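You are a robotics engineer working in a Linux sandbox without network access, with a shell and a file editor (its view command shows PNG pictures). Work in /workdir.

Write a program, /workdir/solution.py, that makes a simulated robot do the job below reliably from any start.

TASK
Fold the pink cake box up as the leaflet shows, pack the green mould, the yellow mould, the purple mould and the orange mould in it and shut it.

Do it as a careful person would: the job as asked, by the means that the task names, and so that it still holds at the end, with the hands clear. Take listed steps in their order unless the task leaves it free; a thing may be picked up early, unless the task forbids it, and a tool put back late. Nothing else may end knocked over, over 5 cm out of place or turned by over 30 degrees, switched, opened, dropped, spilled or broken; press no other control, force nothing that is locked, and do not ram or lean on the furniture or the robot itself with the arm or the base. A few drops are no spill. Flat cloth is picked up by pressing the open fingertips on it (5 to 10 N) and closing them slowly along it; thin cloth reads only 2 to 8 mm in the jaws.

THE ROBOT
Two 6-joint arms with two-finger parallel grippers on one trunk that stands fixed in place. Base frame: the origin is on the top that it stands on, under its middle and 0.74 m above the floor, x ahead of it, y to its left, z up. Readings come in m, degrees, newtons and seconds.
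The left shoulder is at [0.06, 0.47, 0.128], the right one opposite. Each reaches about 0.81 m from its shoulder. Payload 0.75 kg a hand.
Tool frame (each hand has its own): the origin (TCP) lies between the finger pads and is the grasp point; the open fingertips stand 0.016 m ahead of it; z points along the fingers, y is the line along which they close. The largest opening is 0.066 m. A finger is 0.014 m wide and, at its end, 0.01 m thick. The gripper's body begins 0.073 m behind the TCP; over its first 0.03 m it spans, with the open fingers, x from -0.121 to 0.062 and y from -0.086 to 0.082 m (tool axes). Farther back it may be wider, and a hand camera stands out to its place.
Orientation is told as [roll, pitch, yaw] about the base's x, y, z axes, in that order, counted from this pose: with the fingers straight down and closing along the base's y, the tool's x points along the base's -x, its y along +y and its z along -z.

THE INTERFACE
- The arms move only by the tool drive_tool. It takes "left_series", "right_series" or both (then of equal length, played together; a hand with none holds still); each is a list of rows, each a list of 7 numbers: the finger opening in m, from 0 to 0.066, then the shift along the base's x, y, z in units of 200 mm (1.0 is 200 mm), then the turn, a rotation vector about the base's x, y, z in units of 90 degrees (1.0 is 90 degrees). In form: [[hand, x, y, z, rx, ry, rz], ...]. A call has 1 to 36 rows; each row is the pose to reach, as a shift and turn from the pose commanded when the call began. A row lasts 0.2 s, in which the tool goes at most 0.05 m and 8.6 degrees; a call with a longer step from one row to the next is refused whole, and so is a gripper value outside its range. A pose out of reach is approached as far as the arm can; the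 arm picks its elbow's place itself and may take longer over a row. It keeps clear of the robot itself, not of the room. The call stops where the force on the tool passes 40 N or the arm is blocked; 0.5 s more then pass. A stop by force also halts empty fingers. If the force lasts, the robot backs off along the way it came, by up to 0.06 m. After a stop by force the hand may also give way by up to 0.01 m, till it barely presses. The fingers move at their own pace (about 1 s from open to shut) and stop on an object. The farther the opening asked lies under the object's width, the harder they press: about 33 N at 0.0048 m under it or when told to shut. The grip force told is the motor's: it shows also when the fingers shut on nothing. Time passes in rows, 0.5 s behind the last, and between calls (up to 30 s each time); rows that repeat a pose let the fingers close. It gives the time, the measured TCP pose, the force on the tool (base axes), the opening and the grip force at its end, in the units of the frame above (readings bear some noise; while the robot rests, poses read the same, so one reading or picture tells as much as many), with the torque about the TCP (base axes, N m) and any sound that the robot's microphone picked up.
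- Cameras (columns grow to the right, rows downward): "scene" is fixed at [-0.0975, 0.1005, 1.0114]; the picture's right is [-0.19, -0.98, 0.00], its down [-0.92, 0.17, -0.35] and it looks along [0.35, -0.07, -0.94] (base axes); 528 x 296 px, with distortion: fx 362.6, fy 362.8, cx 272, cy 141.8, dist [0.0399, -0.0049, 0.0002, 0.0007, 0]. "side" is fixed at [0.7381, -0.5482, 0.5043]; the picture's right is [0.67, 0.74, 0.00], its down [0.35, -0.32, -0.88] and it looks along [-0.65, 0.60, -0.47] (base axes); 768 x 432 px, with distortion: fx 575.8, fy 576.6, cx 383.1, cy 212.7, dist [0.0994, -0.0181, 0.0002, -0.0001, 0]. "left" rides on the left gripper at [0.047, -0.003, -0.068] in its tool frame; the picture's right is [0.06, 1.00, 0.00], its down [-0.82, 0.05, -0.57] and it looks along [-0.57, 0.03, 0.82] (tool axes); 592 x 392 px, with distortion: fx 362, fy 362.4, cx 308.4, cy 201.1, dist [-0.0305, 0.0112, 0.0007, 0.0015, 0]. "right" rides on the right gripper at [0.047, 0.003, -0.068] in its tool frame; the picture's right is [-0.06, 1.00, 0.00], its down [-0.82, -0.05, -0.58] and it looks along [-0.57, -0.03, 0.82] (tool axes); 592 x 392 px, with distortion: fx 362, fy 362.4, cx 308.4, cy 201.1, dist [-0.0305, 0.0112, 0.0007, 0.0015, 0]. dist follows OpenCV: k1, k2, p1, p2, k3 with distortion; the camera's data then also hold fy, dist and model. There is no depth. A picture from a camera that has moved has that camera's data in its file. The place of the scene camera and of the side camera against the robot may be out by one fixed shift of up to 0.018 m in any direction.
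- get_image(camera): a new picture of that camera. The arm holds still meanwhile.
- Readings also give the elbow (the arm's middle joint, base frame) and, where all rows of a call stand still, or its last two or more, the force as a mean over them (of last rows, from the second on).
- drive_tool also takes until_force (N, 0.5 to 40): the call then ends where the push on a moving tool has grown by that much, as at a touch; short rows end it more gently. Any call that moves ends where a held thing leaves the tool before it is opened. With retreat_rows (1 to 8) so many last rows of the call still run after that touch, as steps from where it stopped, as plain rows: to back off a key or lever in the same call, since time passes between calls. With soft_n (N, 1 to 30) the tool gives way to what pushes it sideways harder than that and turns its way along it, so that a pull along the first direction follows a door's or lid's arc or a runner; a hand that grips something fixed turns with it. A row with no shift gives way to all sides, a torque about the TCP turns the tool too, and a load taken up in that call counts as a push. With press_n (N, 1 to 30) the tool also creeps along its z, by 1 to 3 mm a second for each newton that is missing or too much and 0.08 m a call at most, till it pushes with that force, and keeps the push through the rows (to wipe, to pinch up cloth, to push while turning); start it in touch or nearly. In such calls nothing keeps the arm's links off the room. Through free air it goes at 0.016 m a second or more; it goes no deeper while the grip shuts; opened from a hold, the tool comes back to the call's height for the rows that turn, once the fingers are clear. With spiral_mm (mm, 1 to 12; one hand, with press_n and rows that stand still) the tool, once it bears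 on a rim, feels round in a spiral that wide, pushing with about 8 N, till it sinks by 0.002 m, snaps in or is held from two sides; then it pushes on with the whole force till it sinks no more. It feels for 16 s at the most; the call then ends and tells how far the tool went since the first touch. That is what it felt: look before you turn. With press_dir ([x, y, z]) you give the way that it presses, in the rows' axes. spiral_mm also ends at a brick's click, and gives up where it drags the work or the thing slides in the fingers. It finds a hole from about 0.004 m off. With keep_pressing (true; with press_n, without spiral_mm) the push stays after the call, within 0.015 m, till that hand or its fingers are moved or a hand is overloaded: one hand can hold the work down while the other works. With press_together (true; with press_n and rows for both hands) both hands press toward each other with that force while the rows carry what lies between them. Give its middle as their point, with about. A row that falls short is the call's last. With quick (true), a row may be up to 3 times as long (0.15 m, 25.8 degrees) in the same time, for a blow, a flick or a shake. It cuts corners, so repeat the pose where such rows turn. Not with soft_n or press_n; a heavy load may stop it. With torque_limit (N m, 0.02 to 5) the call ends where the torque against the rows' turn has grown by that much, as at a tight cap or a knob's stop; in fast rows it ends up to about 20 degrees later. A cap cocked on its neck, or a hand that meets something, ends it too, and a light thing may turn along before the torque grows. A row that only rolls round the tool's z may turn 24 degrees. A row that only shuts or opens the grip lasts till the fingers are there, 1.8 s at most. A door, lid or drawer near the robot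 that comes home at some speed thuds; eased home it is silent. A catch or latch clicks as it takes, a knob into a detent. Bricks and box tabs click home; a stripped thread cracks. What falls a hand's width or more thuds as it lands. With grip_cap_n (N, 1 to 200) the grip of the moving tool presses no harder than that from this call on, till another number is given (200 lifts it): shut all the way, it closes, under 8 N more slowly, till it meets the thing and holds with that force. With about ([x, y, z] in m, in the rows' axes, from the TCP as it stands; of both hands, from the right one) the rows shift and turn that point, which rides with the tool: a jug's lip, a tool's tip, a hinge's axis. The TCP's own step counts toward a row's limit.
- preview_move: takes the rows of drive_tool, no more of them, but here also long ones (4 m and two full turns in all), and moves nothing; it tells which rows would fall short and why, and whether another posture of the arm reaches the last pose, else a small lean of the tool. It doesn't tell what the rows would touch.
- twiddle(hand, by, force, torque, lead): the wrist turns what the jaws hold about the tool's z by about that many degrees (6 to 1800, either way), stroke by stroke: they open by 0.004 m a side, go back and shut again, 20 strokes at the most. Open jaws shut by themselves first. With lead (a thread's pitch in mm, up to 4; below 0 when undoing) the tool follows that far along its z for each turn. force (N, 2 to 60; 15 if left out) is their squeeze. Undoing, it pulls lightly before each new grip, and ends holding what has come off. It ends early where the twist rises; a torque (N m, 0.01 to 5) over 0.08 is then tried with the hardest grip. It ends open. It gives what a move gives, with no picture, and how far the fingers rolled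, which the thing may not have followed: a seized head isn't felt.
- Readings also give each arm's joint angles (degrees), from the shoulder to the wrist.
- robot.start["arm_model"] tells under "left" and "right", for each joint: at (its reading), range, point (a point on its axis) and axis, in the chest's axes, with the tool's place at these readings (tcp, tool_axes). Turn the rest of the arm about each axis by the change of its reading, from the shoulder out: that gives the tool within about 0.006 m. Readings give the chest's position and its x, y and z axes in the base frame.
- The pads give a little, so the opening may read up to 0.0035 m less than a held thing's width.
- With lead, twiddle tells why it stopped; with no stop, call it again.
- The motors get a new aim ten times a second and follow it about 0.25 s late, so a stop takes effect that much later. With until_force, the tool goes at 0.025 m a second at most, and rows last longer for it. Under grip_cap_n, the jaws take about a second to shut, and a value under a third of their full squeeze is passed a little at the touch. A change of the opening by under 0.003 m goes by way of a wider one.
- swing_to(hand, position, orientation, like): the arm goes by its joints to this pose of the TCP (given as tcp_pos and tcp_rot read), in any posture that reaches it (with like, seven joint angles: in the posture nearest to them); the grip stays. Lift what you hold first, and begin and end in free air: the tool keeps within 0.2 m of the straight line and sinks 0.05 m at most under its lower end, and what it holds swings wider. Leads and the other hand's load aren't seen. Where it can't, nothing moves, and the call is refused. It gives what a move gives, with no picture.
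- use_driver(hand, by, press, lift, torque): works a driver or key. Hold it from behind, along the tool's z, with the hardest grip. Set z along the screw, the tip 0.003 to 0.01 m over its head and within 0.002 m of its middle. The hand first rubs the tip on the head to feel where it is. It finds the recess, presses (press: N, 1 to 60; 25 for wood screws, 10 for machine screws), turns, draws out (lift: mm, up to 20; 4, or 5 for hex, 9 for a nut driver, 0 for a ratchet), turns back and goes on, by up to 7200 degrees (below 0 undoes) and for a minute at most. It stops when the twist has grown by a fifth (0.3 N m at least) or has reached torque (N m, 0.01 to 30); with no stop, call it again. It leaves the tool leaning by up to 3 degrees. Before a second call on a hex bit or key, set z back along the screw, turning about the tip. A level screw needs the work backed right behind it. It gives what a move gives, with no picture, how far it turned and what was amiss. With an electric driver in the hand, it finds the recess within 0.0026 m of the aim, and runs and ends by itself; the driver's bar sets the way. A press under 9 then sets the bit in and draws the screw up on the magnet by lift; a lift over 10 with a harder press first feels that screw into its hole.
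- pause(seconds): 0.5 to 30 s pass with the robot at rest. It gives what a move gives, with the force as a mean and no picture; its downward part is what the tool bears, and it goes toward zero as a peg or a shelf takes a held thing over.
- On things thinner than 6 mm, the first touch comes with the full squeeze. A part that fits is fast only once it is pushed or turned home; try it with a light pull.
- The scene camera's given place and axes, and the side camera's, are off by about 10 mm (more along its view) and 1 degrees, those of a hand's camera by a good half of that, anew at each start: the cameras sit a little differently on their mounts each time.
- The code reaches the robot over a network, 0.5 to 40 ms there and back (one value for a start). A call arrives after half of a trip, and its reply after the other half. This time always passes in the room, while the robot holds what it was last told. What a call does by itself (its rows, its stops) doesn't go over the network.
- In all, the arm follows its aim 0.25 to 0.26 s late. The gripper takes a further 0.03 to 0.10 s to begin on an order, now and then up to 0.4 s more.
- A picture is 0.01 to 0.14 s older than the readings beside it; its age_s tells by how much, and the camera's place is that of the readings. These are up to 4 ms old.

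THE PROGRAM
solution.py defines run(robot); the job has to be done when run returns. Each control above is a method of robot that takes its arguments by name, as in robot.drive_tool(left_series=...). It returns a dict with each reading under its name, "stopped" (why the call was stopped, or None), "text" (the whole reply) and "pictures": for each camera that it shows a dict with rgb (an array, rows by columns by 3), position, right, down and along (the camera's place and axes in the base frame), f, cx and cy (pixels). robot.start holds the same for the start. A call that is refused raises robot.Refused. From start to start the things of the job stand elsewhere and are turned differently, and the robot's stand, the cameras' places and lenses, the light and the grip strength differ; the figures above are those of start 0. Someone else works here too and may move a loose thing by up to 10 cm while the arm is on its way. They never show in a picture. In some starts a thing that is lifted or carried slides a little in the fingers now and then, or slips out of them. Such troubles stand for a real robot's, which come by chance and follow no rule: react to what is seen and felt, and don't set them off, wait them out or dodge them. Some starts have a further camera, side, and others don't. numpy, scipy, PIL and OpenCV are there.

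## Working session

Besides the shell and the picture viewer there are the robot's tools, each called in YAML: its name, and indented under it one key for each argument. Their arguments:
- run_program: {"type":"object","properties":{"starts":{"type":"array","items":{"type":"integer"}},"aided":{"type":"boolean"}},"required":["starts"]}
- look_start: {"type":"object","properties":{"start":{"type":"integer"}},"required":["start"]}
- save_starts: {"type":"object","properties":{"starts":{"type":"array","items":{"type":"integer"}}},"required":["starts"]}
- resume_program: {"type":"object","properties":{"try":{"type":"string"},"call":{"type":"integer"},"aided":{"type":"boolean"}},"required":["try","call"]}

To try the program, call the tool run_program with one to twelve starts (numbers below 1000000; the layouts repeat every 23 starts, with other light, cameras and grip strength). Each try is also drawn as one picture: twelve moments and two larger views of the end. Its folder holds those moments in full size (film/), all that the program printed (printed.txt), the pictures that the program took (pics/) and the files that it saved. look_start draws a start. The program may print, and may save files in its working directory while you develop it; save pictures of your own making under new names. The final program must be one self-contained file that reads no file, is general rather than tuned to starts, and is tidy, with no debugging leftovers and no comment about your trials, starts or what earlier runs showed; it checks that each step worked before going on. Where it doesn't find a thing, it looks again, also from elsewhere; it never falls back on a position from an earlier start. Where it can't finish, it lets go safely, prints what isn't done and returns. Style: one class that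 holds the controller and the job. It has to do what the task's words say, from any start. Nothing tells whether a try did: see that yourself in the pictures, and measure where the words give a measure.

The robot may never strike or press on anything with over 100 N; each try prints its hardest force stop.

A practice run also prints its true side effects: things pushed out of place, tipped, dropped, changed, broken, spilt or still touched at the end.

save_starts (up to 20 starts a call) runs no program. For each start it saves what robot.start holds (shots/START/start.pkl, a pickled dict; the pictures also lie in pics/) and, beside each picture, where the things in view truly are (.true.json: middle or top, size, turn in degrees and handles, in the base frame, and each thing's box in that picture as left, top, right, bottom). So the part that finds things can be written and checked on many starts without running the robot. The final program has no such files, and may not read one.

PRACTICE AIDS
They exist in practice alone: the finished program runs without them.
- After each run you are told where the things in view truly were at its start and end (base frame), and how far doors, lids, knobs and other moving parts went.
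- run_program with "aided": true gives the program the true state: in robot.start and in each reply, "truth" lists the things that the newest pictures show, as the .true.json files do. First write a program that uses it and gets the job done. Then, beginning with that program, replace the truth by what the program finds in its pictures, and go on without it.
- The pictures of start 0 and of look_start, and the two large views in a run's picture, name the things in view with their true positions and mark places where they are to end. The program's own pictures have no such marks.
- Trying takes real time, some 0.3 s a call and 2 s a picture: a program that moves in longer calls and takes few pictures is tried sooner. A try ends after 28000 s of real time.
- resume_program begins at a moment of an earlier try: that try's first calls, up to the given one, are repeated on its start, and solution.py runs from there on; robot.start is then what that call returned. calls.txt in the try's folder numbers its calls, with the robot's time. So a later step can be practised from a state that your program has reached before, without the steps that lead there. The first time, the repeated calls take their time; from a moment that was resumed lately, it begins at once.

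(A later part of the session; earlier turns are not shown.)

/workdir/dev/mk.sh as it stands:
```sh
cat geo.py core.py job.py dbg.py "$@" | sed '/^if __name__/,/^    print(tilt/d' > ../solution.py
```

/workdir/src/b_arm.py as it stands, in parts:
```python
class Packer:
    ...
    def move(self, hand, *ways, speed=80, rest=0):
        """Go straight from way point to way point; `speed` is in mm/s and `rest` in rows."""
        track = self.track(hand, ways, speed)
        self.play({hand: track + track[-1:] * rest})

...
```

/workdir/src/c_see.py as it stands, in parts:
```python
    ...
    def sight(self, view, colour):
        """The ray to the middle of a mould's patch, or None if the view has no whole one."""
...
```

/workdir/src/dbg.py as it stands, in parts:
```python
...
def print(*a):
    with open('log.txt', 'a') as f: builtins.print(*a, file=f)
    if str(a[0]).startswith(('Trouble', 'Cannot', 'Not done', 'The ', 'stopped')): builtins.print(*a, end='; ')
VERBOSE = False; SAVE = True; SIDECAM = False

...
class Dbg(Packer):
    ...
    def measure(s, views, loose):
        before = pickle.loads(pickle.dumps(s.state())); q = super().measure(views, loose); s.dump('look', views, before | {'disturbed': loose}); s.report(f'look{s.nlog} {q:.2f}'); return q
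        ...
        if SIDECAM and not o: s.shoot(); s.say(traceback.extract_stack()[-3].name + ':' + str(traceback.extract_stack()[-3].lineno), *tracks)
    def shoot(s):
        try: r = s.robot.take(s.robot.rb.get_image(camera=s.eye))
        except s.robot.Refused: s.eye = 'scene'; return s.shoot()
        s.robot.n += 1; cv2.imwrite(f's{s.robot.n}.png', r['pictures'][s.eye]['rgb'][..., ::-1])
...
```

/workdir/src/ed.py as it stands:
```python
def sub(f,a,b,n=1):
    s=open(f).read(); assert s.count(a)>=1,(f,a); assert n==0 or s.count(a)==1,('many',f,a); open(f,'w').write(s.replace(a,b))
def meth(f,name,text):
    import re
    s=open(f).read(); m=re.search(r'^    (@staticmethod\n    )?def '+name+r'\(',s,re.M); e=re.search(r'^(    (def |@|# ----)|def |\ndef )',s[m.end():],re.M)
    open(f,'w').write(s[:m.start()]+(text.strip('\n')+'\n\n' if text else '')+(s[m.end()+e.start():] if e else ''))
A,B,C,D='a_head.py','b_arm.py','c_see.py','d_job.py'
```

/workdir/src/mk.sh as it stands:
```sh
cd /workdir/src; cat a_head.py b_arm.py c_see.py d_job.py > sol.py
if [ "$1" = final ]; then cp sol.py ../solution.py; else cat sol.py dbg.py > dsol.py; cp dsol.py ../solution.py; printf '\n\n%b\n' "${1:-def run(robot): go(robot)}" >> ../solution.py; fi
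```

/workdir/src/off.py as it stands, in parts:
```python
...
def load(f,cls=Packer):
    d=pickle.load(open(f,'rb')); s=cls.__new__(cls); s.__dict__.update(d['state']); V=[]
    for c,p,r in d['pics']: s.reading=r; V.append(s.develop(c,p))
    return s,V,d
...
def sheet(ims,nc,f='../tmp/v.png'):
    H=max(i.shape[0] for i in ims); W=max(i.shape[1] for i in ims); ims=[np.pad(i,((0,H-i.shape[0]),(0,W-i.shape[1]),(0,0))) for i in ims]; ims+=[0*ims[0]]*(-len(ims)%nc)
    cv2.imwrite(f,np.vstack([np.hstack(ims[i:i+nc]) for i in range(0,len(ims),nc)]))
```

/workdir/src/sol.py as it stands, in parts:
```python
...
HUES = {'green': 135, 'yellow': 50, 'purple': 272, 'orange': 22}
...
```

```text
truly, parts that move: pink cake box left front ear turns from 90 (shut) to 0 (open) degrees: -0 at the start, -24.2 to 158 on the way, 89.5 at the end; pink cake box right inner wall turns from 90 (shut) to 0 (open) degrees: 0 at the start, 0 to 111.3 on the way, 92.3 at the end; pink cake box front wall turns from 90 (shut) to 0 (open) degrees: -0 at the start, -0 to 146.6 on the way, 88.2 at the end; pink cake box left inner wall turns from 90 (shut) to 0 (open) degrees: 0 at the start, -0.1 to 110.8 on the way, 92.7 at the end; pink cake box left wall top turns from 90 (shut) to 0 (open) degrees: 0 at the start, 0 to 98.6 on the way, 86.5 at the end; pink cake box left outer wall turns from 90 (shut) to 0 (open) degrees: -0 at the start, -0 to 90.6 on the way, 89.5 at the end; pink cake box right lid wing turns from 90 (shut) to 0 (open) degrees: 0 at the start, 0 to 151.6 on the way, 88.8 at the end; pink cake box right wall top turns from 90 (shut) to 0 (open) degrees: 0 at the start, 0 to 98.9 on the way, 87.1 at the end
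The box is packed and shut.;

start 6: the program ran to its end; ended at 865 s after 373 calls; force stops 0; side effects: none; picture: runs/071_start6/film.png
truly, at the start (base frame, m): pink cake box middle [0.188, -0.077, 0.002], turned 118.0 degrees; mould middle [0.248, 0.32, 0.02], turned -177.0 degrees; pink cake box inside top [0.184, -0.079, 0.003], turned 118.0 degrees; mould middle [0.164, 0.315, 0.02], turned -170.0 degrees; mould middle [0.253, 0.236, 0.02], turned -163.0 degrees; mould middle [0.169, 0.231, 0.02], turned -156.0 degrees; small white board middle [0.209, 0.276, 0.005], turned -177.0 degrees; pink cake box left inner wall middle [0.28, -0.252, 0.002], turned to 0.0 degrees (shut 90.0, open 0.0); pink cake box left wall top middle [0.266, -0.225, 0.002], turned to 0.0 degrees (shut 90.0, open 0.0); pink cake box left outer wall middle [0.251, -0.198, 0.002], turned to -0.0 degrees (shut 90.0, open 0.0); pink cake box right front ear middle [0.199, 0.075, 0.002], turned to -0.0 degrees (shut 90.0, open 0.0); pink cake box left front ear middle [0.319, -0.153, 0.002], turned to -0.0 degrees (shut 90.0, open 0.0); pink cake box left back ear middle [0.176, -0.228, 0.002], turned to 0.0 degrees (shut 90.0, open 0.0); pink cake box right inner wall middle [0.095, 0.099, 0.002], turned to 0.0 degrees (shut 90.0, open 0.0); pink cake box right wall top middle [0.109, 0.072, 0.002], turned to 0.0 degrees (shut 90.0, open 0.0); pink cake box left lid wing middle [0.098, -0.257, 0.002], turned to 0.0 degrees (shut 90.0, open 0.0)
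truly, at the end (base frame, m): 
truly, parts that move: pink cake box left inner wall turns from 90 (shut) to 0 (open) degrees: 0 at the start, 0 to 110.9 on the way, 93.1 at the end; pink cake box left wall top turns from 90 (shut) to 0 (open) degrees: 0 at the start, 0 to 96.3 on the way, 86.2 at the end; pink cake box left outer wall turns from 90 (shut) to 0 (open) degrees: -0 at the start, -1.7 to 90.7 on the way, 89.5 at the end; pink cake box right front ear turns from 90 (shut) to 0 (open) degrees: -0 at the start, -24.5 to 156.7 on the way, 89.4 at the end; pink cake box left front ear turns from 90 (shut) to 0 (open) degrees: -0 at the start, -24.5 to 158.1 on the way, 89.4 at the end; pink cake box left back ear turns from 90 (shut) to 0 (open) degrees: 0 at the start, -27.9 to 149.3 on the way, 89.4 at the end; pink cake box right inner wall turns from 90 (shut) to 0 (open) degrees: 0 at the start, 0 to 110.7 on the way, 91.4 at the end; pink cake box right wall top turns from 90 (shut) to 0 (open) degrees: 0 at the start, 0 to 98.2 on the way, 87.9 at the end
Trouble on the way to the purple mould packed: the purple mould was not found; Trouble on the way to the purple mould packed: the purple mould is not in the left hand; Trouble on the way to the purple mould packed: the purple mould is not in the left hand; Not done: the purple mould packed, the orange mould packed, the tuck flap folded, the wing+ folded, the wing- folded, the lid shut;

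start 7: the program ran to its end; ended at 904 s after 383 calls; force stops 0; side effects: none; picture: runs/071_start7/film.png
truly, at the start (base frame, m): pink cake box middle [0.22, -0.085, 0.002], turned 117.0 degrees; mould middle [0.264, 0.313, 0.02], turned 45.0 degrees; pink cake box inside top [0.216, -0.087, 0.003], turned 117.0 degrees; mould middle [0.323, 0.372, 0.02], turned 52.0 degrees; mould middle [0.205, 0.373, 0.02], turned 59.0 degrees; mould middle [0.264, 0.432, 0.02], turned 66.0 degrees; pink cake box left inner wall middle [0.309, -0.263, 0.002], turned to 0.0 degrees (shut 90.0, open 0.0); small white board middle [0.264, 0.373, 0.005], turned 45.0 degrees; pink cake box left wall top middle [0.295, -0.235, 0.002], turned to 0.0 degrees (shut 90.0, open 0.0); pink cake box left outer wall middle [0.281, -0.207, 0.002], turned to -0.0 degrees (shut 90.0, open 0.0); pink cake box left back ear middle [0.205, -0.236, 0.002], turned to 0.0 degrees (shut 90.0, open 0.0); pink cake box left front ear middle [0.349, -0.164, 0.002], turned to -0.0 degrees (shut 90.0, open 0.0); pink cake box left lid wing middle [0.127, -0.264, 0.002], turned to 0.0 degrees (shut 90.0, open 0.0); pink cake box right front ear middle [0.234, 0.066, 0.002], turned to -0.0 degrees (shut 90.0, open 0.0); pink cake box right inner wall middle [0.13, 0.092, 0.002], turned to 0.0 degrees (shut 90.0, open 0.0); pink cake box right wall top middle [0.144, 0.065, 0.002], turned to 0.0 degrees (shut 90.0, open 0.0)
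truly, at the end (base frame, m): pink cake box middle [0.27, 0.026, 0.002], turned 89.0 degrees; mould middle [0.246, -0.037, 0.013], turned 42.0 degrees; pink cake box inside top [0.266, 0.026, 0.003], turned 89.0 degrees; mould middle [0.252, 0.007, 0.013], turned 56.0 degrees; mould middle [0.256, 0.049, 0.013], turned 60.0 degrees; mould middle [0.264, 0.432, 0.02], turned 66.0 degrees; small white board middle [0.264, 0.373, 0.005], turned 45.0 degrees; pink cake box right wall top middle [0.272, 0.131, 0.058], turned to 85.3 degrees (shut 90.0, open 0.0); pink cake box right outer wall middle [0.272, 0.134, 0.03], turned to 89.5 degrees (shut 90.0, open 0.0); pink cake box right front ear middle [0.303, 0.13, 0.029], turned to 89.5 degrees (shut 90.0, open 0.0); pink cake box right inner wall middle [0.272, 0.127, 0.031], turned to 93.9 degrees (shut 90.0, open 0.0); pink cake box right lid wing middle [0.272, 0.123, 0.035], turned to 88.9 degrees (shut 90.0, open 0.0); pink cake box right back ear middle [0.243, 0.132, 0.028], turned to 89.5 degrees (shut 90.0, open 0.0); pink cake box left wall top middle [0.267, -0.079, 0.058], turned to 86.7 degrees (shut 90.0, open 0.0); pink cake box left front ear middle [0.298, -0.08, 0.029], turned to 89.5 degrees (shut 90.0, open 0.0); pink cake box left outer wall middle [0.267, -0.083, 0.03], turned to 89.5 degrees (shut 90.0, open 0.0)
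truly, parts that move: pink cake box left inner wall turns from 90 (shut) to 0 (open) degrees: 0 at the start, 0 to 110.5 on the way, 92.5 at the end; pink cake box left wall top turns from 90 (shut) to 0 (open) degrees: 0 at the start, 0 to 98.6 on the way, 86.7 at the end; pink cake box left outer wall turns from 90 (shut) to 0 (open) degrees: -0 at the start, -0 to 90.8 on the way, 89.5 at the end; pink cake box left back ear turns from 90 (shut) to 0 (open) degrees: 0 at the start, -36.8 to 144.2 on the way, 89.5 at the end; pink cake box left front ear turns from 90 (shut) to 0 (open) degrees: -0 at the start, -26.8 to 157.9 on the way, 89.5 at the end; pink cake box left lid wing turns from 90 (shut) to 0 (open) degrees: 0 at the start, 0 to 148.4 on the way, 88.9 at the end; pink cake box right front ear turns from 90 (shut) to 0 (open) degrees: -0 at the start, -26.8 to 157.3 on the way, 89.5 at the end; pink cake box right inner wall turns from 90 (shut) to 0 (open) degrees: 0 at the start, 0 to 110.3 on the way, 93.9 at the end
The box is packed and shut.;

start 8: the program ran to its end; ended at 245 s after 117 calls; force stops 1, the hardest at 40 N; side effects: cake box on the floor; picture: runs/071_start8/film.png
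truly, at the start (base frame, m): pink cake box middle [0.189, -0.118, 0.002], turned 89.0 degrees; mould middle [0.048, 0.302, 0.02], turned -117.0 degrees; pink cake box inside top [0.185, -0.118, 0.003], turned 89.0 degrees; mould middle [0.01, 0.227, 0.02], turned -110.0 degrees; mould middle [0.123, 0.264, 0.02], turned -103.0 degrees; mould middle [0.085, 0.189, 0.02], turned -96.0 degrees; pink cake box left front ear middle [0.267, -0.248, 0.002], turned to -0.0 degrees (shut 90.0, open 0.0); pink cake box left inner wall middle [0.185, -0.317, 0.002], turned to 0.0 degrees (shut 90.0, open 0.0); pink cake box left wall top middle [0.186, -0.286, 0.002], turned to 0.0 degrees (shut 90.0, open 0.0); pink cake box left outer wall middle [0.186, -0.254, 0.002], turned to -0.0 degrees (shut 90.0, open 0.0); small white board middle [0.067, 0.245, 0.005], turned -117.0 degrees; pink cake box left back ear middle [0.106, -0.245, 0.002], turned to 0.0 degrees (shut 90.0, open 0.0); pink cake box front wall middle [0.271, -0.119, 0.002], turned to -0.0 degrees (shut 90.0, open 0.0); pink cake box right inner wall middle [0.192, 0.081, 0.002], turned to 0.0 degrees (shut 90.0, open 0.0)
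truly, at the end (base frame, m): pink cake box middle [0.977, 0.031, -0.7], turned 116.0 degrees; mould middle [0.048, 0.302, 0.02], turned -117.0 degrees; pink cake box inside top [0.973, 0.029, -0.701], turned 116.0 degrees; mould middle [0.01, 0.227, 0.02], turned -110.0 degrees; mould middle [0.123, 0.264, 0.02], turned -103.0 degrees; mould middle [0.085, 0.189, 0.02], turned -96.0 degrees; small white board middle [0.067, 0.245, 0.005], turned -117.0 degrees
truly, parts that move: pink cake box left front ear turns from 90 (shut) to 0 (open) degrees: -0 at the start, -26.6 to 0.1 on the way, -12.2 at the end; pink cake box left inner wall turns from 90 (shut) to 0 (open) degrees: 0 at the start, 0 to 0 on the way, -0 at the end; pink cake box left wall top turns from 90 (shut) to 0 (open) degrees: 0 at the start, 0 to 0.5 on the way, 0.5 at the end; pink cake box left outer wall turns from 90 (shut) to 0 (open) degrees: -0 at the start, -0 to 0.1 on the way, 0 at the end; pink cake box left back ear turns from 90 (shut) to 0 (open) degrees: 0 at the start, 0 to 1.1 on the way, 1.1 at the end; pink cake box front wall turns from 90 (shut) to 0 (open) degrees: -0 at the start, -0 to 147.5 on the way, 87.1 at the end; pink cake box right inner wall turns from 90 (shut) to 0 (open) degrees: 0 at the start, 0 to 1.7 on the way, 1.1 at the end; pink cake box left lid wing turns from 90 (shut) to 0 (open) degrees: 0 at the start, 0 to 0.7 on the way, 0.7 at the end
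Trouble on the way to the back wall folded: stopped in row 18 (right hand): the force on the tool passed its limit at 40 N (the readings are from after the stop); the commanded pose is now the measured one; Cannot go on: the box was not recognised; Not done: the back wall folded, the back ear- folded, the front ear- folded, the back ear+ folded, the front ear+ folded, the side flap+ raised, the side flap- raised, the side wall- locked, the side wall+ locked, the green mould packed, the yellow mould packed, the purple mould packed, the orange mould packed, the tuck flap folded, the wing+ folded, the wing- folded, the lid shut;

start 9: the program ran to its end; ended at 638 s after 280 calls; force stops 1, the hardest at 49 N; side effects: none; picture: runs/071_start9/film.png
truly, at the start (base frame, m): pink cake box middle [0.29, 0.056, 0.002], turned 105.0 degrees; mould middle [0.124, 0.333, 0.021], turned -166.0 degrees; pink cake box inside top [0.287, 0.055, 0.003], turned 105.0 degrees; mould middle [0.042, 0.313, 0.021], turned -159.0 degrees; mould middle [0.143, 0.251, 0.021], turned -152.0 degrees; mould middle [0.062, 0.231, 0.021], turned -145.0 degrees; pink cake box right inner wall middle [0.239, 0.248, 0.002], turned to 0.0 degrees (shut 90.0, open 0.0); pink cake box right front ear middle [0.335, 0.201, 0.002], turned to -0.0 degrees (shut 90.0, open 0.0); pink cake box right wall top middle [0.247, 0.218, 0.002], turned to -0.0 degrees (shut 90.0, open 0.0); pink cake box left inner wall middle [0.342, -0.136, 0.002], turned to -0.0 degrees (shut 90.0, open 0.0); pink cake box right outer wall middle [0.255, 0.188, 0.002], turned to -0.0 degrees (shut 90.0, open 0.0); pink cake box left wall top middle [0.334, -0.106, 0.002], turned to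 -0.0 degrees (shut 90.0, open 0.0); small white board middle [0.093, 0.282, 0.005], turned -166.0 degrees; pink cake box left outer wall middle [0.326, -0.076, 0.002], turned to -0.0 degrees (shut 90.0, open 0.0); pink cake box right back ear middle [0.179, 0.159, 0.002], turned to 0.0 degrees (shut 90.0, open 0.0)
truly, at the end (base frame, m): pink cake box middle [0.268, 0.019, 0.002], turned 91.0 degrees; mould middle [0.09, 0.291, 0.02], turned -168.0 degrees; pink cake box inside top [0.264, 0.019, 0.003], turned 91.0 degrees; mould middle [0.042, 0.313, 0.02], turned -159.0 degrees; mould middle [0.143, 0.251, 0.02], turned -152.0 degrees; mould middle [0.061, 0.231, 0.02], turned -145.0 degrees; pink cake box right lid wing middle [0.206, 0.136, 0.111], turned to 0.7 degrees (shut 90.0, open 0.0); pink cake box right wall top middle [0.267, 0.124, 0.058], turned to 86.4 degrees (shut 90.0, open 0.0); small white board middle [0.092, 0.282, 0.005], turned -166.0 degrees; pink cake box right front ear middle [0.298, 0.125, 0.029], turned to 89.5 degrees (shut 90.0, open 0.0); pink cake box right outer wall middle [0.267, 0.128, 0.03], turned to 89.5 degrees (shut 90.0, open 0.0); pink cake box left lid wing middle [0.209, -0.099, 0.111], turned to 0.3 degrees (shut 90.0, open 0.0); pink cake box right inner wall middle [0.267, 0.121, 0.03], turned to 93.4 degrees (shut 90.0, open 0.0); pink cake box right back ear middle [0.235, 0.124, 0.03], turned to 89.4 degrees (shut 90.0, open 0.0); pink cake box left wall top middle [0.27, -0.086, 0.058], turned to 86.4 degrees (shut 90.0, open 0.0); pink cake box left outer wall middle [0.27, -0.089, 0.03], turned to 89.5 degrees (shut 90.0, open 0.0)
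truly, parts that move: pink cake box right inner wall turns from 90 (shut) to 0 (open) degrees: 0 at the start, 0 to 111.6 on the way, 93.4 at the end; pink cake box right front ear turns from 90 (shut) to 0 (open) degrees: -0 at the start, -27.3 to 156 on the way, 89.5 at the end; pink cake box right wall top turns from 90 (shut) to 0 (open) degrees: -0 at the start, -0 to 98.3 on the way, 86.4 at the end; pink cake box left inner wall turns from 90 (shut) to 0 (open) degrees: -0 at the start, -0 to 111.9 on the way, 92.8 at the end; pink cake box right outer wall turns from 90 (shut) to 0 (open) degrees: -0 at the start, -0 to 90.6 on the way, 89.5 at the end; pink cake box left wall top turns from 90 (shut) to 0 (open) degrees: -0 at the start, -0 to 98.7 on the way, 86.4 at the end; pink cake box left outer wall turns from 90 (shut) to 0 (open) degrees: -0 at the start, -0 to 90.7 on the way, 89.5 at the end; pink cake box right back ear turns from 90 (shut) to 0 (open) degrees: 0 at the start, -53.8 to 145.2 on the way, 89.4 at the end
Trouble on the way to the green mould packed: the green mould is not in the left hand; Cannot go on: stopped in row 3 (left hand): the force on the tool passed its limit at 49 N (the readings are from after the stop); the commanded pose is now the measured one; Not done: the green mould packed, the yellow mould packed, the purple mould packed, the orange mould packed, the tuck flap folded, the wing+ folded, the wing- folded, the lid shut;

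start 10: the program ran to its end; ended at 1037 s after 432 calls; force stops 0; side effects: cake box on the floor; picture: runs/071_start10/film.png
truly, at the start (base frame, m): pink cake box middle [0.185, -0.127, 0.002], turned 64.0 degrees; mould middle [0.166, 0.24, 0.02], turned 72.0 degrees; pink cake box inside top [0.181, -0.126, 0.003], turned 64.0 degrees; mould middle [0.192, 0.32, 0.02], turned 79.0 degrees; mould middle [0.086, 0.266, 0.02], turned 86.0 degrees; mould middle [0.112, 0.346, 0.02], turned 93.0 degrees; small white board middle [0.139, 0.293, 0.005], turned 72.0 degrees; pink cake box left front ear middle [0.202, -0.278, 0.002], turned to -0.0 degrees (shut 90.0, open 0.0); pink cake box front wall middle [0.259, -0.163, 0.002], turned to -0.0 degrees (shut 90.0, open 0.0); pink cake box left inner wall middle [0.099, -0.306, 0.002], turned to 0.0 degrees (shut 90.0, open 0.0); pink cake box left wall top middle [0.112, -0.279, 0.002], turned to 0.0 degrees (shut 90.0, open 0.0); pink cake box left outer wall middle [0.126, -0.25, 0.002], turned to -0.0 degrees (shut 90.0, open 0.0); pink cake box right inner wall middle [0.271, 0.052, 0.002], turned to 0.0 degrees (shut 90.0, open 0.0); pink cake box right wall top middle [0.258, 0.024, 0.002], turned to 0.0 degrees (shut 90.0, open 0.0)
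truly, at the end (base frame, m): pink cake box middle [0.373, 0.067, -0.738], turned 73.0 degrees; mould middle [0.364, 0.005, -0.727], turned -103.0 degrees; mould middle [0.346, 0.077, -0.719], turned -177.0 degrees; mould middle [0.361, 0.103, -0.719], turned 14.0 degrees; mould middle [0.42, 0.135, -0.727], turned 149.0 degrees; small white board middle [0.136, 0.294, 0.005], turned 71.0 degrees
truly, parts that move: pink cake box left front ear turns from 90 (shut) to 0 (open) degrees: -0 at the start, -25.6 to 167.4 on the way, 89.5 at the end; pink cake box front wall turns from 90 (shut) to 0 (open) degrees: -0 at the start, -0 to 147.1 on the way, 88.5 at the end; pink cake box left inner wall turns from 90 (shut) to 0 (open) degrees: 0 at the start, 0 to 110.8 on the way, 85.4 at the end; pink cake box left wall top turns from 90 (shut) to 0 (open) degrees: 0 at the start, 0 to 98.5 on the way, 93.9 at the end; pink cake box left outer wall turns from 90 (shut) to 0 (open) degrees: -0 at the start, -0.1 to 90.7 on the way, 89.5 at the end; pink cake box right inner wall turns from 90 (shut) to 0 (open) degrees: 0 at the start, 0 to 111.4 on the way, 94.9 at the end; pink cake box right wall top turns from 90 (shut) to 0 (open) degrees: 0 at the start, 0 to 98.6 on the way, 84.3 at the end; pink cake box left back ear turns from 90 (shut) to 0 (open) degrees: 0 at the start, -39.4 to 145.8 on the way, 89.5 at the end
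Trouble on the way to the lid shut: the box was not recognised; Cannot go on: the box was not recognised; Not done: the lid shut;

start 12: the program ran to its end; ended at 506 s after 212 calls; force stops 1, the hardest at 40 N; side effects: cake box on the floor; picture: runs/071_start12/film.png
truly, at the start (base frame, m): pink cake box middle [0.156, -0.022, 0.002], turned 106.0 degrees; mould middle [0.108, 0.334, 0.021], turned 173.0 degrees; pink cake box inside top [0.152, -0.023, 0.003], turned 106.0 degrees; mould middle [0.024, 0.344, 0.021], turned -180.0 degrees; mould middle [0.098, 0.251, 0.021], turned -173.0 degrees; mould middle [0.014, 0.261, 0.021], turned -166.0 degrees; small white board middle [0.061, 0.298, 0.006], turned 173.0 degrees; pink cake box right front ear middle [0.199, 0.123, 0.002], turned to -0.0 degrees (shut 90.0, open 0.0); pink cake box right inner wall middle [0.102, 0.169, 0.002], turned to -0.0 degrees (shut 90.0, open 0.0); pink cake box left inner wall middle [0.209, -0.214, 0.002], turned to -0.0 degrees (shut 90.0, open 0.0); pink cake box right wall top middle [0.111, 0.14, 0.002], turned to -0.0 degrees (shut 90.0, open 0.0); pink cake box right outer wall middle [0.119, 0.109, 0.002], turned to 0.0 degrees (shut 90.0, open 0.0)
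truly, at the end (base frame, m): pink cake box middle [0.21, -0.24, -0.685], turned 79.0 degrees; mould middle [0.108, 0.334, 0.02], turned 173.0 degrees; mould middle [0.024, 0.344, 0.02], turned 180.0 degrees; mould middle [0.097, 0.25, 0.02], turned -173.0 degrees; mould middle [0.014, 0.261, 0.02], turned -166.0 degrees; small white board middle [0.061, 0.297, 0.005], turned 173.0 degrees
truly, parts that move: pink cake box right front ear turns from 90 (shut) to 0 (open) degrees: -0 at the start, -25.3 to 155.1 on the way, 88.1 at the end; pink cake box right inner wall turns from 90 (shut) to 0 (open) degrees: -0 at the start, -0.1 to 14.1 on the way, 1.4 at the end; pink cake box left inner wall turns from 90 (shut) to 0 (open) degrees: -0 at the start, -35.8 to 10.4 on the way, -10.8 at the end; pink cake box right wall top turns from 90 (shut) to 0 (open) degrees: -0 at the start, -0 to 65.9 on the way, 31.1 at the end; pink cake box right outer wall turns from 90 (shut) to 0 (open) degrees: 0 at the start, 0 to 90.6 on the way, 43.4 at the end; pink cake box left wall top turns from 90 (shut) to 0 (open) degrees: -0 at the start, -0 to 27.7 on the way, 18.7 at the end; pink cake box left outer wall turns from 90 (shut) to 0 (open) degrees: -0 at the start, -0.7 to 91.8 on the way, 43.8 at the end; pink cake box left front ear turns from 90 (shut) to 0 (open) degrees: 0 at the start, -25.3 to 159 on the way, 90.4 at the end
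Trouble on the way to the side flap- raised: stopped in row 16 (right hand): the force on the tool passed its limit at 40 N (the readings are from after the stop); the commanded pose is now the measured one; Cannot go on: the box was not recognised; Not done: the side flap- raised, the side wall- locked, the side wall+ locked, the green mould packed, the yellow mould packed, the purple mould packed, the orange mould packed, the tuck flap folded, the wing+ folded, the wing- folded, the lid shut;
```

```bash
cd /workdir/runs; for s in 1 4 7 6; do echo "== $s"; sed -n '/green_mould/,/tuck_flap/p' 071_start$s/log.txt | cut -c1-150; done; echo == 9; sed -n '/green_mould/,$p' 071_start9/log.txt | cut -c1-170;  echo == 0; sed -n '/green_mould/,/tuck_flap/p' 071_start0/log.txt | cut -c1-150
```

```text
== 1
green_mould_packed #243
  look21 0.83 t597 (272 19 0) err[-0.3 -4.2 -0.9] fe-=97[90] be-=83[89] i-=100[94]
  look22 0.82 t607 (275 20 0) err[ 1.6 -4.7 -0.8] be+=84[89] top+=80[86] i+=101[93] fe-=97[90] be-=84[89] i-=100[94]
  mould [160.8 223.    9.2] err [ 3.8 -4.  -0.3]
  look23 0.81 t645 (279 21 -1) err[ 1.8 -5.3 -0.6] be+=84[89] top+=81[86] i+=101[93] fe-=97[90] be-=84[89] i-=100[94]
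yellow_mould_packed #270
  mould [221.  275.1   9.5] err [ 4.  -3.9 -0. ]
  look24 0.83 t675 (284 21 -2) err[ 1.7 -5.1 -0.5] be+=83[89] top+=81[86] i+=101[93] fe-=97[90] i-=100[94]
purple_mould_packed #286
  mould [103.1 283.8   9.8] err [ 4.1 -3.2  0.3]
  look25 0.80 t708 (288 21 -2) err[ 2.4 -4.7 -0.5] be+=83[89] top+=81[86] i+=101[93] fe-=97[90] i-=100[94]
tuck_flap_folded #302
== 4
green_mould_packed #246
  look22 0.87 t591 (272 18 0) err[-3.4 -3.  -0.8] be-=83[89] i-=99[94]
  look23 0.77 t601 (274 19 0) err[-2.  -4.1 -0.9] be+=84[89] top+=80[85] i+=100[94] be-=82[89] i-=99[94]
  mould [105.1 247.4   7.6] err [-0.9 -1.6 -1.9]
    tight pack left (0,) margin 35@1 room 12@1
  look24 0.78 t636 (277 19 0) err[-2.6 -4.4 -0.8] be+=84[89] top+=80[85] i+=100[94] be-=82[89] i-=99[94]
yellow_mould_packed #273
  mould [139.7 179.    7.5] err [-1.3 -3.  -2. ]
  look25 0.78 t684 (281 19 -0) err[-3.3 -3.9 -1. ] be+=84[89] i+=100[94] be-=82[89] i-=99[94]
purple_mould_packed #289
  mould [180.9 270.4   7.6] err [-0.1 -2.6 -1.9]
  look26 0.77 t716 (284 19 0) err[-3.4 -4.3 -0.7] front=84[89] be+=84[89] i+=100[94] i-=99[94]
tuck_flap_folded #305
== 7
green_mould_packed #255
  look23 0.85 t623 (271 18 0) err[ 0.2 -2.   0.1] be-=81[89] top-=80[87] i-=107[92]
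  look24 0.87 t634 (275 20 0) err[ 3.  -3.2  0.1] be+=83[89] top+=80[85] i+=100[94] be-=81[89] top-=80[87] i-=107[92]
  mould [265.4 310.4   9. ] err [ 1.4 -2.6 -0.5]
  look25 0.84 t663 (283 19 2) err[ 2.3 -3.   0.4] be+=83[89] top+=80[85] i+=100[94] be-=81[89] top-=80[87] i-=107[92]
yellow_mould_packed #282
  mould [325.3 369.5   8.5] err [ 2.3 -2.5 -1. ]
  look26 0.86 t694 (289 19 1) err[ 2.  -2.6  0.4] be+=83[89] top+=80[85] i+=100[94] be-=81[89] top-=80[87] i-=107[92]
purple_mould_packed #298
  mould [206.4 370.    8.9] err [ 1.4 -3.  -0.6]
  look27 0.86 t723 (291 20 0) err[ 2.  -3.   0.4] be+=83[89] top+=80[85] i+=100[94] i-=107[92]
tuck_flap_folded #314
== 6
green_mould_packed #245
  look21 0.81 t621 (242 20 0) err[-6.6  0.1  0.2] wing-=0[12] top-=80[86] i-=100[93]
  look22 0.74 t632 (246 21 -0) err[-4.  -0.8 -0. ] back=82[86] be+=84[89] wing+=0[-7] top+=80[88] i+=100[91] wing-=0[12] top-=80[86] i-=100[93]
  mould [242.5 319.8  10.5] err [-5.5 -0.2  1. ]
  look23 0.76 t667 (246 21 0) err[-5.6 -1.4  0.3] front=83[88] be+=84[89] wing+=0[-7] top+=80[88] i+=100[91] wing-=0[12] top-=80[86] i-=100[93]
yellow_mould_packed #272
  mould [158.  315.5   8.5] err [-6.   0.5 -1. ]
  look24 0.80 t698 (249 21 1) err[-5.9 -1.4 -0.1] front=83[88] be+=84[89] wing+=0[-7] top+=80[88] i+=100[91] wing-=0[12] top-=80[86] i-=100[93]
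purple_mould_packed #288
Trouble on the way to the purple mould packed: the purple mould was not found
  look25 0.82 t745 (248 22 1) err[-7.4  0.3 -0.1] front=88 be+=84[89] wing+=0[-7] top+=80[88] i+=100[91] wing-=0[12] top-=80[86]
  mould [238.6 166.7   0. ] err [-5.4  0.7  0.5]
Trouble on the way to the purple mould packed: the purple mould is not in the left hand
  look26 0.83 t798 (248 22 1) err[-7.2  0.4 -0.2] wing+=0[-7] top+=80[88] i+=100[91] wing-=0[12] top-=80[86] i-=100[93]
  mould [237.2 165.2   0. ] err [-4.8  1.2  0.5]
Trouble on the way to the purple mould packed: the purple mould is not in the left hand
  look27 0.83 t855 (248 22 1) err[-7.1  0.3 -0.2]
Not done: the purple mould packed, the orange mould packed, the tuck flap folded, the wing+ folded, the wing- folded, the lid shut
== 9
green_mould_packed #252
  look22 0.87 t605 (270 18 0) err[ 3.5 -0.  -0.6] be-=81[89] top-=80[86] i-=100[93]
  look23 0.82 t615 (272 19 1) err[ 4.4  0.2 -0.5] be+=83[89] top+=79[86] i+=100[93] be-=81[89] top-=80[86] i-=100[93]
  mould [128.9 333.8   8. ] err [ 4.9  1.8 -1.5]
Trouble on the way to the green mould packed: the green mould is not in the left hand
    STOP #272 stopped in row 3 (left hand): the force on the tool passed its limit a
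Cannot go on: stopped in row 3 (left hand): the force on the tool passed its limit at 49 N (the readings are from after the stop); the commanded pose is now the measured 
Not done: the green mould packed, the yellow mould packed, the purple mould packed, the orange mould packed, the tuck flap folded, the wing+ folded, the wing- folded, the
== 0
green_mould_packed #265
  look23 0.86 t646 (271 18 0) err[1.1 0.8 0.3] be-=81[89] i-=100[94]
  look24 0.80 t656 (272 20 0) err[ 2.3 -0.6  0.5] top+=80[86] i+=100[93] be-=81[89] i-=100[94]
  mould [104.7 309.8   7.6] err [ 0.7 -1.2 -1.9]
  look25 0.85 t690 (277 20 1) err[ 1.9 -0.2 -0. ] top+=80[86] i+=100[93] be-=81[89] i-=100[94]
yellow_mould_packed #292
  mould [ 77.8 229.8   7. ] err [ 0.8 -1.2 -2.5]
Trouble on the way to the yellow mould packed: the yellow mould is not in the left hand
  look26 0.89 t721 (276 21 1) err[1.2 1.4 0. ] top+=81[86] i+=100[93] i-=100[94]
  mould [125.1 272.6   8.1] err [ 0.1 -1.4 -1.4]
  look27 0.85 t760 (280 20 1) err[ 1.7 -0.7 -0.1] top+=81[86] i+=100[93] be-=81[89] i-=100[94]
purple_mould_packed #327
  mould [188.3 283.4   8.6] err [ 0.3 -0.6 -0.9]
  look28 0.89 t796 (281 20 1) err[ 1.6 -1.  -0.2] top+=81[86] i+=100[93] be-=81[89] i-=100[94]
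orange_mould_packed #343
  mould [161.1 203.2   8.5] err [ 0.1 -1.8 -1. ]
  look29 0.85 t844 (282 21 0) err[ 2.4 -0.5  0.3] top+=80[86] i+=100[93] be-=81[89] i-=100[94]
tuck_flap_folded #359
```

```bash
cd /workdir/runs; echo == 8; cut -c1-170 071_start8/log.txt; echo == 10; sed -n '/tuck_flap/,$p' 071_start10/log.txt | cut -c1-190;  echo == 12; cut -c1-170 071_start12/log.txt; echo == 2; sed -n '/tuck_flap/,$p' 071_start2/log.txt | cut -c1-170
```

```text
== 8
blank_found #0
  cal True support [95, 89, 89, 82, 76, 50, 81, 85, 75, 78, 95, 97, 90, 96, 94, 97, 96, 94, 91] own [0.05, 0.06, 0.08, 0.2, 0.16, 0.31]
   left [ 0.5  0.3  0.  -2.  -0.1  1.1] [-0.4 -0.2 -0.3  4.1 -5.5  6.6] [ 0.3 -0.5 -0.   0.1 -3.3  1.1]
   right [ 1.6  0.3 -0.  -4.8 -0.5 -0.2] [-0.8  0.  -0.   1.8 -1.3 -7.2] [-0.3 -0.5  0.1  0.9  4.5  0.5]
  cal t70 (191 -117 -1) err[1.7 0.5 0.1]
front_wall_folded #44
  look2 0.92 t105 (237 -127 8) err[1.8 0.9 0.4]
    tight fingertip left (38, 45, 3, 110, 38) margin 11@0 room 15@0
  look3 0.90 t163 (235 -127 8) err[ 0.8  0.  -0.2] front=88 fe+=-13 fe-=-13
back_wall_folded #71
  look4 0.53 t193 (262 -114 16) err[5.9 5.5 1.3] tilt12 front=82[88] back=24[6] lid=16[13] o+=0[7] top+=0[6]
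    STOP #88 stopped in row 18 (right hand): the force on the tool passed its limit
Trouble on the way to the back wall folded: stopped in row 18 (right hand): the force on the tool passed its limit at 40 N (the readings are from after the stop); the com
    NOTE #95 heard: thud, thud
Cannot go on: the box was not recognised
Not done: the back wall folded, the back ear- folded, the front ear- folded, the back ear+ folded, the front ear+ folded, the side flap+ raised, the side flap- raised, th
== 10
tuck_flap_folded #317
  look27 0.81 t759 (270 -31 -1) err[-5.   0.8  0.5] front=89 fe-=95[90] be-=81[89]
    tight fold_tuck left (20, 1) margin 18@1 room 11@13
  look28 0.90 t791 (270 -33 -0) err[-4.3 -0.2 -0. ] tuck=68 fe-=95[90] be-=81[89]
wing+_folded #334
    tight fold_wing left (80, -1) margin 17@0 room 10@9
  look29 0.89 t821 (275 -39 0) err[-4.5 -0.4  0.3] be+=83[90] wing+=72 fe-=95[90] be-=81[90]
    tight fold_wing left (80, -1) margin 19@0 room 10@9
  look30 0.90 t851 (275 -39 -0) err[-4.4  0.3 -0. ] be+=83[90] wing+=87 fe-=95[90] be-=81[90]
wing-_folded #350
    tight grab_side left (1, 32, 14) margin 24@0 room 8@1
  look31 0.83 t872 (269 23 -1) err[-4.4  4.2  0.3] back=92 be+=83[90]
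    tight fold_wing right (80, -1) margin 16@0 room 10@9
  look32 0.87 t901 (269 26 -1) err[-4.1  5.7 -0.2] tilt1 be+=83[90] be-=81[90] wing-=84
lid_shut #370
  look33 0.87 t911 (266 23 -1) err[-4.3  0.2  0.7] be+=83[90] fe-=95[90] be-=81[90]
  look34 0.73 t944 (338 31 -9) err[-3.9  3.1  0.6] lid=8[11] tuck=57 be+=83[90] i+=100[95] fe-=95[90] top-=88[94]
    tight shut left (50, 1) margin 8@8 room 16@9
    NOTE #391 heard: thud
Trouble on the way to the lid shut: the box was not recognised
    !! margin right 2 withdraw
Cannot go on: the box was not recognised
Not done: the lid shut
== 12
blank_found #0
  cal True support [98, 85, 81, 87, 91, 87, 79, 93, 94, 93, 77, 93, 92, 90, 72, 72, 91, 87, 77] own [0.07, 0.1, 0.07, 0.24, 0.3, 0.3]
   left [-1.   0.5 -1.   2.1  1.5  0.9] [ 0.2  0.1 -0.  -1.9  1.4 -3.2] [ 0.   0.1  0.   1.1 -1.   1.8]
   right [ 1.1  0.3 -0.3 -1.8 -1.3 -1.5] [-0.2 -0.2 -0.3 -1.1 -1.6 -3.4] [-0.3 -0.4  0.  -0.3  0.7  0.2]
  cal t73 (159 -23 16) err[ 2.9 -1.1 -0.1]
front_wall_folded #44
  look2 0.87 t106 (187 -121 17) err[ 3.6 -1.   0.4]
  look3 0.86 t168 (185 -122 18) err[ 3.9 -1.3  0.8] front=88 fe+=-12 fe-=-13
back_wall_folded #71
    tight grab_front left (1, 0) margin 8@4 room 12@1
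    tight fingertip left (10, 150, 3, 90, 28) margin 12@0 room 19@0
  look4 0.46 t198 (204 -120 23) err[ -2.3 -13.   -3.1] tilt18 front=77[87] back=19[6] lid=8[23] tuck=17[6] be+=0[5] wing+=0[-24] o+=0[9] top+=0[9]
  look5 0.88 t249 (177 -109 21) err[ 3.7 -1.4  0.7] front=87 back=88 lid=15 tuck=-17 be+=-11 wing+=0[-15] be-=-12
back_ear-_folded #102
    tight grab_front left (1, 10) margin 18@1 room 6@1
  look6 0.87 t263 (181 -81 14) err[ 4.  -0.5  0.1] wing+=0[-15]
    tight fold_ear right ((98, 78, 50, 28, 5), (42, 42, 42, 36, 34), (42, 42, 40, 36, 35)) margin 1@0 room -12@3
    NOTE #112 right hand out of reach, approached as far as the arm can: row 4 (row 4: the arm would meet the robot's body; short by 0
  look7 0.71 t288 (170 -28 14) err[3.2 1.3 0. ] tilt1 lid=10 wing+=0[-15] be-=91[35]
  look8 0.72 t288 (170 -27 14) err[ 3.1  1.5 -0. ] tilt1 wing+=0[-15] be-=91[35]
front_ear-_folded #119
  look9 0.71 t294 (186 -91 15) err[ 3.5  2.2 -0.1] tilt1 wing+=0[-15]
  look10 0.71 t294 (186 -91 15) err[ 3.2  2.1 -0.2] tilt1 front=81[89] wing+=0[-15] be-=79
    tight fold_ear right (0, 12, 34) margin 48@0 room 3@16
  look11 0.74 t315 (184 -93 15) err[ 3.1 -0.6  0.7] front=89 wing+=0[-15] fe-=91 be-=91[35]
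back_ear+_folded #130
    tight grab_front right (-1, 0) margin 41@1 room 6@1
  look12 0.81 t338 (196 -92 1) err[ 2.8 -1.1 -0.1] be-=91[35]
    tight fold_ear left ((84, 72, 50, 28, 5), (49, 46, 42, 36, 34), (42, 42, 40, 36, 35)) margin 8@0 room 3@16
  look13 0.77 t381 (195 -94 1) err[ 2.9 -2.1 -0.1] back=72 be+=82 wing+=0[-15] be-=91[35]
front_ear+_folded #149
  look14 0.77 t399 (194 -95 1) err[ 3.2 -1.7  0. ] fe+=88 be-=91[34]
side_flap+_raised #156
  look15 0.77 t418 (199 -93 1) err[ 3.  -1.8  0.5] wing+=0[-15] o+=45 top+=31 be-=91[34]
side_flap-_raised #166
  look16 0.75 t440 (196 6 -1) err[ 2.5 -0.3  0.4] wing+=0[-15]
    STOP #183 stopped in row 16 (right hand): the force on the tool passed its limit
Trouble on the way to the side flap- raised: stopped in row 16 (right hand): the force on the tool passed its limit at 40 N (the readings are from after the stop); the co
    NOTE #194 heard: thud
Cannot go on: the box was not recognised
Not done: the side flap- raised, the side wall- locked, the side wall+ locked, the green mould packed, the yellow mould packed, the purple mould packed, the orange mould 
== 2
tuck_flap_folded #334
  look29 0.70 t785 (270 -30 -0) err[ 1.3  0.4 -0.4] be-=83[89] wing-=0[19] top-=75[85] i-=89[95]
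  look30 0.71 t785 (271 -30 -0) err[ 2.2  0.5 -0.4] front=74[88] top+=86 be-=83[89] wing-=0[19] top-=75[85] i-=89[95]
    tight fold_tuck left (20, 1) margin 19@1 room 11@13
  look31 0.78 t821 (269 -31 -0) err[ 1.5  0.  -0. ] front=88 lid=-5[1] tuck=70 top+=81[86] be-=83[89] wing-=0[19] top-=75[85] i-=89[95]
wing+_folded #351
    tight fold_wing left (80, -1) margin 16@0 room 7@0
  look32 0.74 t850 (273 -35 -0) err[ 1.2  0.1 -0.2] be+=80[89] wing+=66[86] top+=81[86] be-=83[90] wing-=0[19] top-=75[85] i-=89[95]
    tight fold_wing left (80, -1) margin 17@0 room 6@0
    STOP #361 stopped in row 3 (left hand): the force on the tool passed its limit a
Trouble on the way to the wing+ folded: stopped in row 3 (left hand): the force on the tool passed its limit at 48 N (the readings are from after the stop); the commanded
  look33 0.84 t877 (273 -34 -0) err[ 0.8  1.  -0.2] be+=80[89] wing+=86 i+=102[93] wing-=0[19] top-=75[84]
wing-_folded #374
    tight grab_side left (1, 32, 14) margin 24@0 room 9@1
  look34 0.85 t890 (272 19 0) err[ 1.3  2.3 -0.5] be+=80[89] i+=102[94]
    tight fold_wing right (80, -1) margin 15@0 room 6@0
  look35 0.90 t918 (272 21 0) err[1.2 1.9 0. ] be+=80[89] top+=81[87] i+=102[94] be-=83[89] wing-=86 top-=75[84]
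lid_shut #390
  look36 0.85 t929 (272 21 0) err[1.3 0.6 0.1] be+=80[89] i+=102[94] be-=83[89] top-=75[84] i-=89[95]
  look37 0.88 t981 (271 23 0) err[1.1 1.6 0.1] back=94 lid=86 tuck=90 be+=80[90] i+=102[94] top-=75[84] i-=89[95]
The box is packed and shut.
```

```bash
cd /workdir/src; export OMP_NUM_THREADS=1; cat off.py t7.py; ls ../runs/071_start1/pics | tail -50 | tr '\n' ' '; cat ../tmp/mm.py
```

```text
import sys,pickle,time,glob; sys.path.insert(0,'../dev')
from sol import *
np.set_printoptions(precision=1,suppress=True,linewidth=200)
def load(f,cls=Packer):
    d=pickle.load(open(f,'rb')); s=cls.__new__(cls); s.__dict__.update(d['state']); V=[]
    for c,p,r in d['pics']: s.reading=r; V.append(s.develop(c,p))
    return s,V,d
def draw(s,v,k=1):
    im=cv2.resize(v.rgb.clip(0,255).astype(np.uint8)[...,::-1],None,fx=k,fy=k,interpolation=cv2.INTER_CUBIC); m=cv2.resize(v.hidden.astype(np.uint8),None,fx=k,fy=k)>0; im[m]=im[m]*.6
    for n,(R,t) in s.placed().items(): cv2.polylines(im,[((s.project(v,t+(PANELS[n].outline+1.5*Z)@R.T)*k+(k-1)/2)*16).astype(np.int32)],True,(255,255,0),1,cv2.LINE_AA,4) if DRAWMODEL else 0
    ch,f,n=v.edges; r=s.misfit(v)
    for p,e in zip(f,r): cv2.circle(im,(int(k*p[0]+k/2),int(k*p[1]+k/2)),1,(0,255,0) if abs(e)<1.5 else (0,0,255),-1)
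    return im
DRAWMODEL=True
def sheet(ims,nc,f='../tmp/v.png'):
    H=max(i.shape[0] for i in ims); W=max(i.shape[1] for i in ims); ims=[np.pad(i,((0,H-i.shape[0]),(0,W-i.shape[1]),(0,0))) for i in ims]; ims+=[0*ims[0]]*(-len(ims)%nc)
    cv2.imwrite(f,np.vstack([np.hstack(ims[i:i+nc]) for i in range(0,len(ims),nc)]))
from off import *
import off
s,V,d=load(sys.argv[1]); T=d['truth']; 
t=time.time(); q=s.measure(V,s.disturbed); print(q,np.array([s.est[k]-T[k] for k in POSE]),{k:(round(s.est[k]),round(T.get(k,999))) for k in FOLDS if s.est[k]},[round(s.support(v),2) for v in V],[v.expected for v in V])
sheet([draw(s,v,1.3 if v.camera!='scene' else 1.5) for v in V],2)
306_scene.json 306_scene.png 308_left.json 308_left.png 310_left.json 310_left.png 320_left.json 320_left.png 321_scene.json 321_scene.png 322_scene.json 322_scene.png 324_left.json 324_left.png 326_left.json 326_left.png 336_left.json 336_left.png 337_scene.json 337_scene.png 344_left.json 344_left.png 345_scene.json 345_scene.png 353_left.json 353_left.png 354_scene.json 354_scene.png 361_left.json 361_left.png 362_scene.json 362_scene.png 373_right.json 373_right.png 374_scene.json 374_scene.png 386_right.json 386_right.png 387_scene.json 387_scene.png 393_left.json 393_left.png 394_scene.json 394_scene.png 400_left.json 400_left.png 402_right.json 402_right.png 403_scene.json 403_scene.png import sys,cv2,numpy as np,os
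# usage: mm.py out ncol width files...
out,nc,w=sys.argv[1],int(sys.argv[2]),int(sys.argv[3])
ims=[]
for f in sys.argv[4:]:
    im=cv2.imread(f); h=int(im.shape[0]*w/im.shape[1])
    im=cv2.resize(im,(w,h),interpolation=cv2.INTER_AREA if w<im.shape[1] else cv2.INTER_CUBIC)
    cv2.putText(im,os.path.basename(f)[:-4],(4,14),0,0.5,(0,255,255),1)
    ims.append(im)
H=max(i.shape[0] for i in ims)
ims=[np.pad(i,((0,H-i.shape[0]),(0,0),(0,0))) for i in ims]
while len(ims)%nc: ims.append(np.zeros_like(ims[0]))
cv2.imwrite(out,np.vstack([np.hstack(ims[i:i+nc]) for i in range(0,len(ims),nc)]))
```

View /workdir/runs/071_start10/film.png

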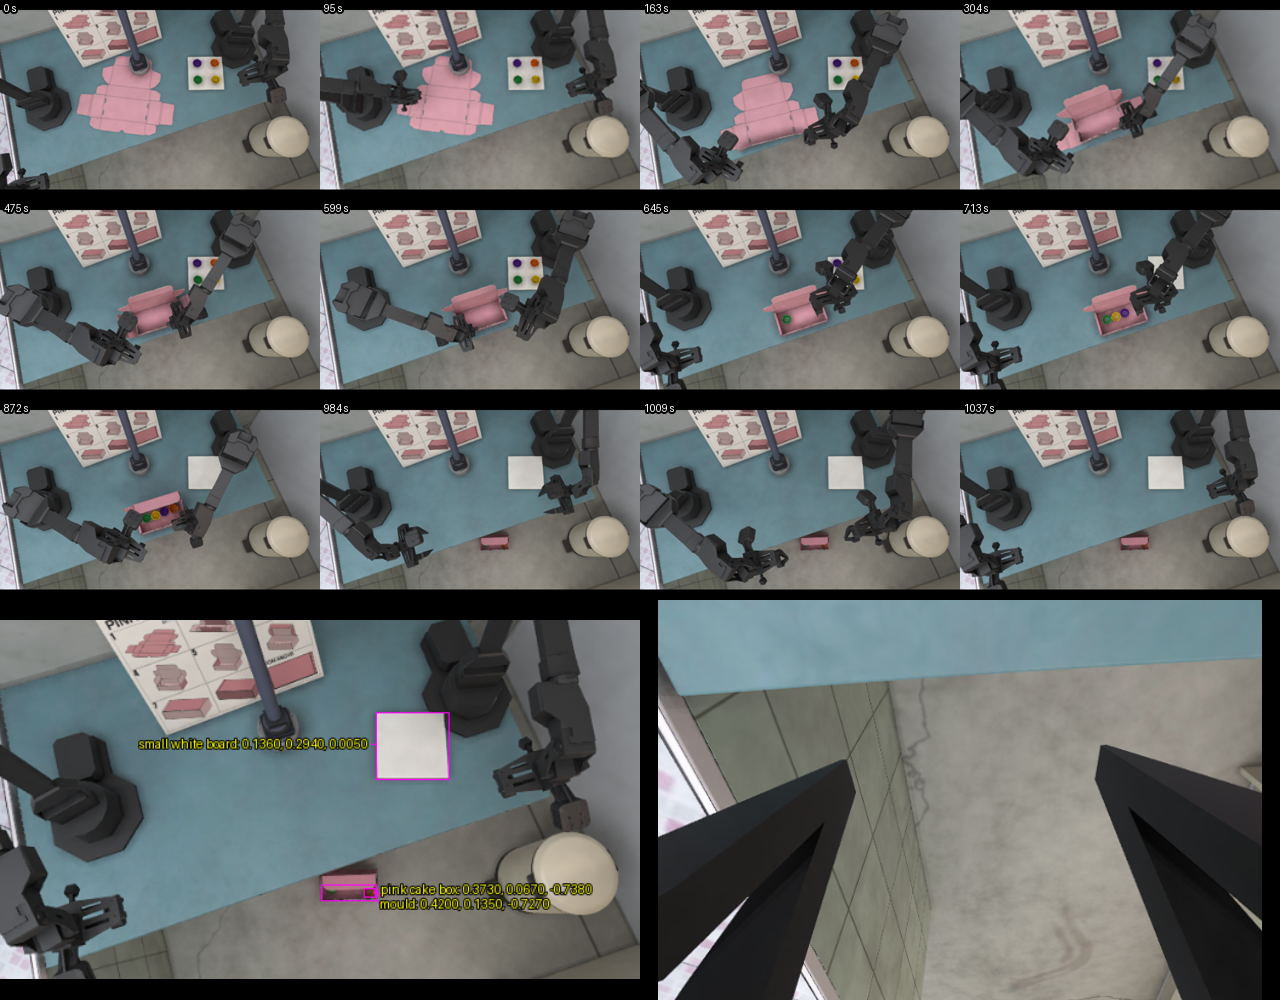

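```bash
cd /workdir/src; export OMP_NUM_THREADS=1; python3 - <<'EOF'
from ed import *
sub('dbg.py',"    def shoot(s):","""    def move(s, hand, *ways, **o):
        if not SPLIT: return super().move(hand, *ways, **o)
        for w in ways: super().move(hand, w, **o)
    def shoot(s):""")
sub('dbg.py',"SIDECAM = False","SIDECAM = False; SPLIT = False")
EOF
sh mk.sh "def run(robot): globals().update(VERBOSE=True, SIDECAM=True, SPLIT=True); Dbg.look = lambda s, *a, **k: sys.exit(); go(robot, steps=1)"
cat > t8.py <<'EOF'
from off import *
s,V,d=load(sys.argv[1]); s.measure(V,s.disturbed); ims=[]
for v in V:
    for c in HUES:
        g=s.sight(v,c)
        if g: print(v.camera,c,g[0]+g[1]*(25-g[0][2])/g[1][2])
    hue,sat,val=cv2.cvtColor(v.rgb/255,cv2.COLOR_RGB2HSV).transpose(2,0,1)
    im=v.rgb.clip(0,255).astype(np.uint8)[...,::-1].copy(); ims.append(im.copy())
    m=(abs(hue-22)<13)&(sat>.5)&(val>.12); im[m]=(255,255,0); ims.append(im)
sheet(ims,2)
EOF
python3 t8.py ../runs/071_start1/look25.pkl
```

```text
left green [267. -41.  25.]
left yellow [269.2   2.6  25. ]
left purple [270.4  45.8  25. ]
scene green [266.5 -41.5  25. ]
scene yellow [268.4  -1.3  25. ]
scene purple [269.5  43.2  25. ]
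scene orange [254.3   2.4  25. ]
```

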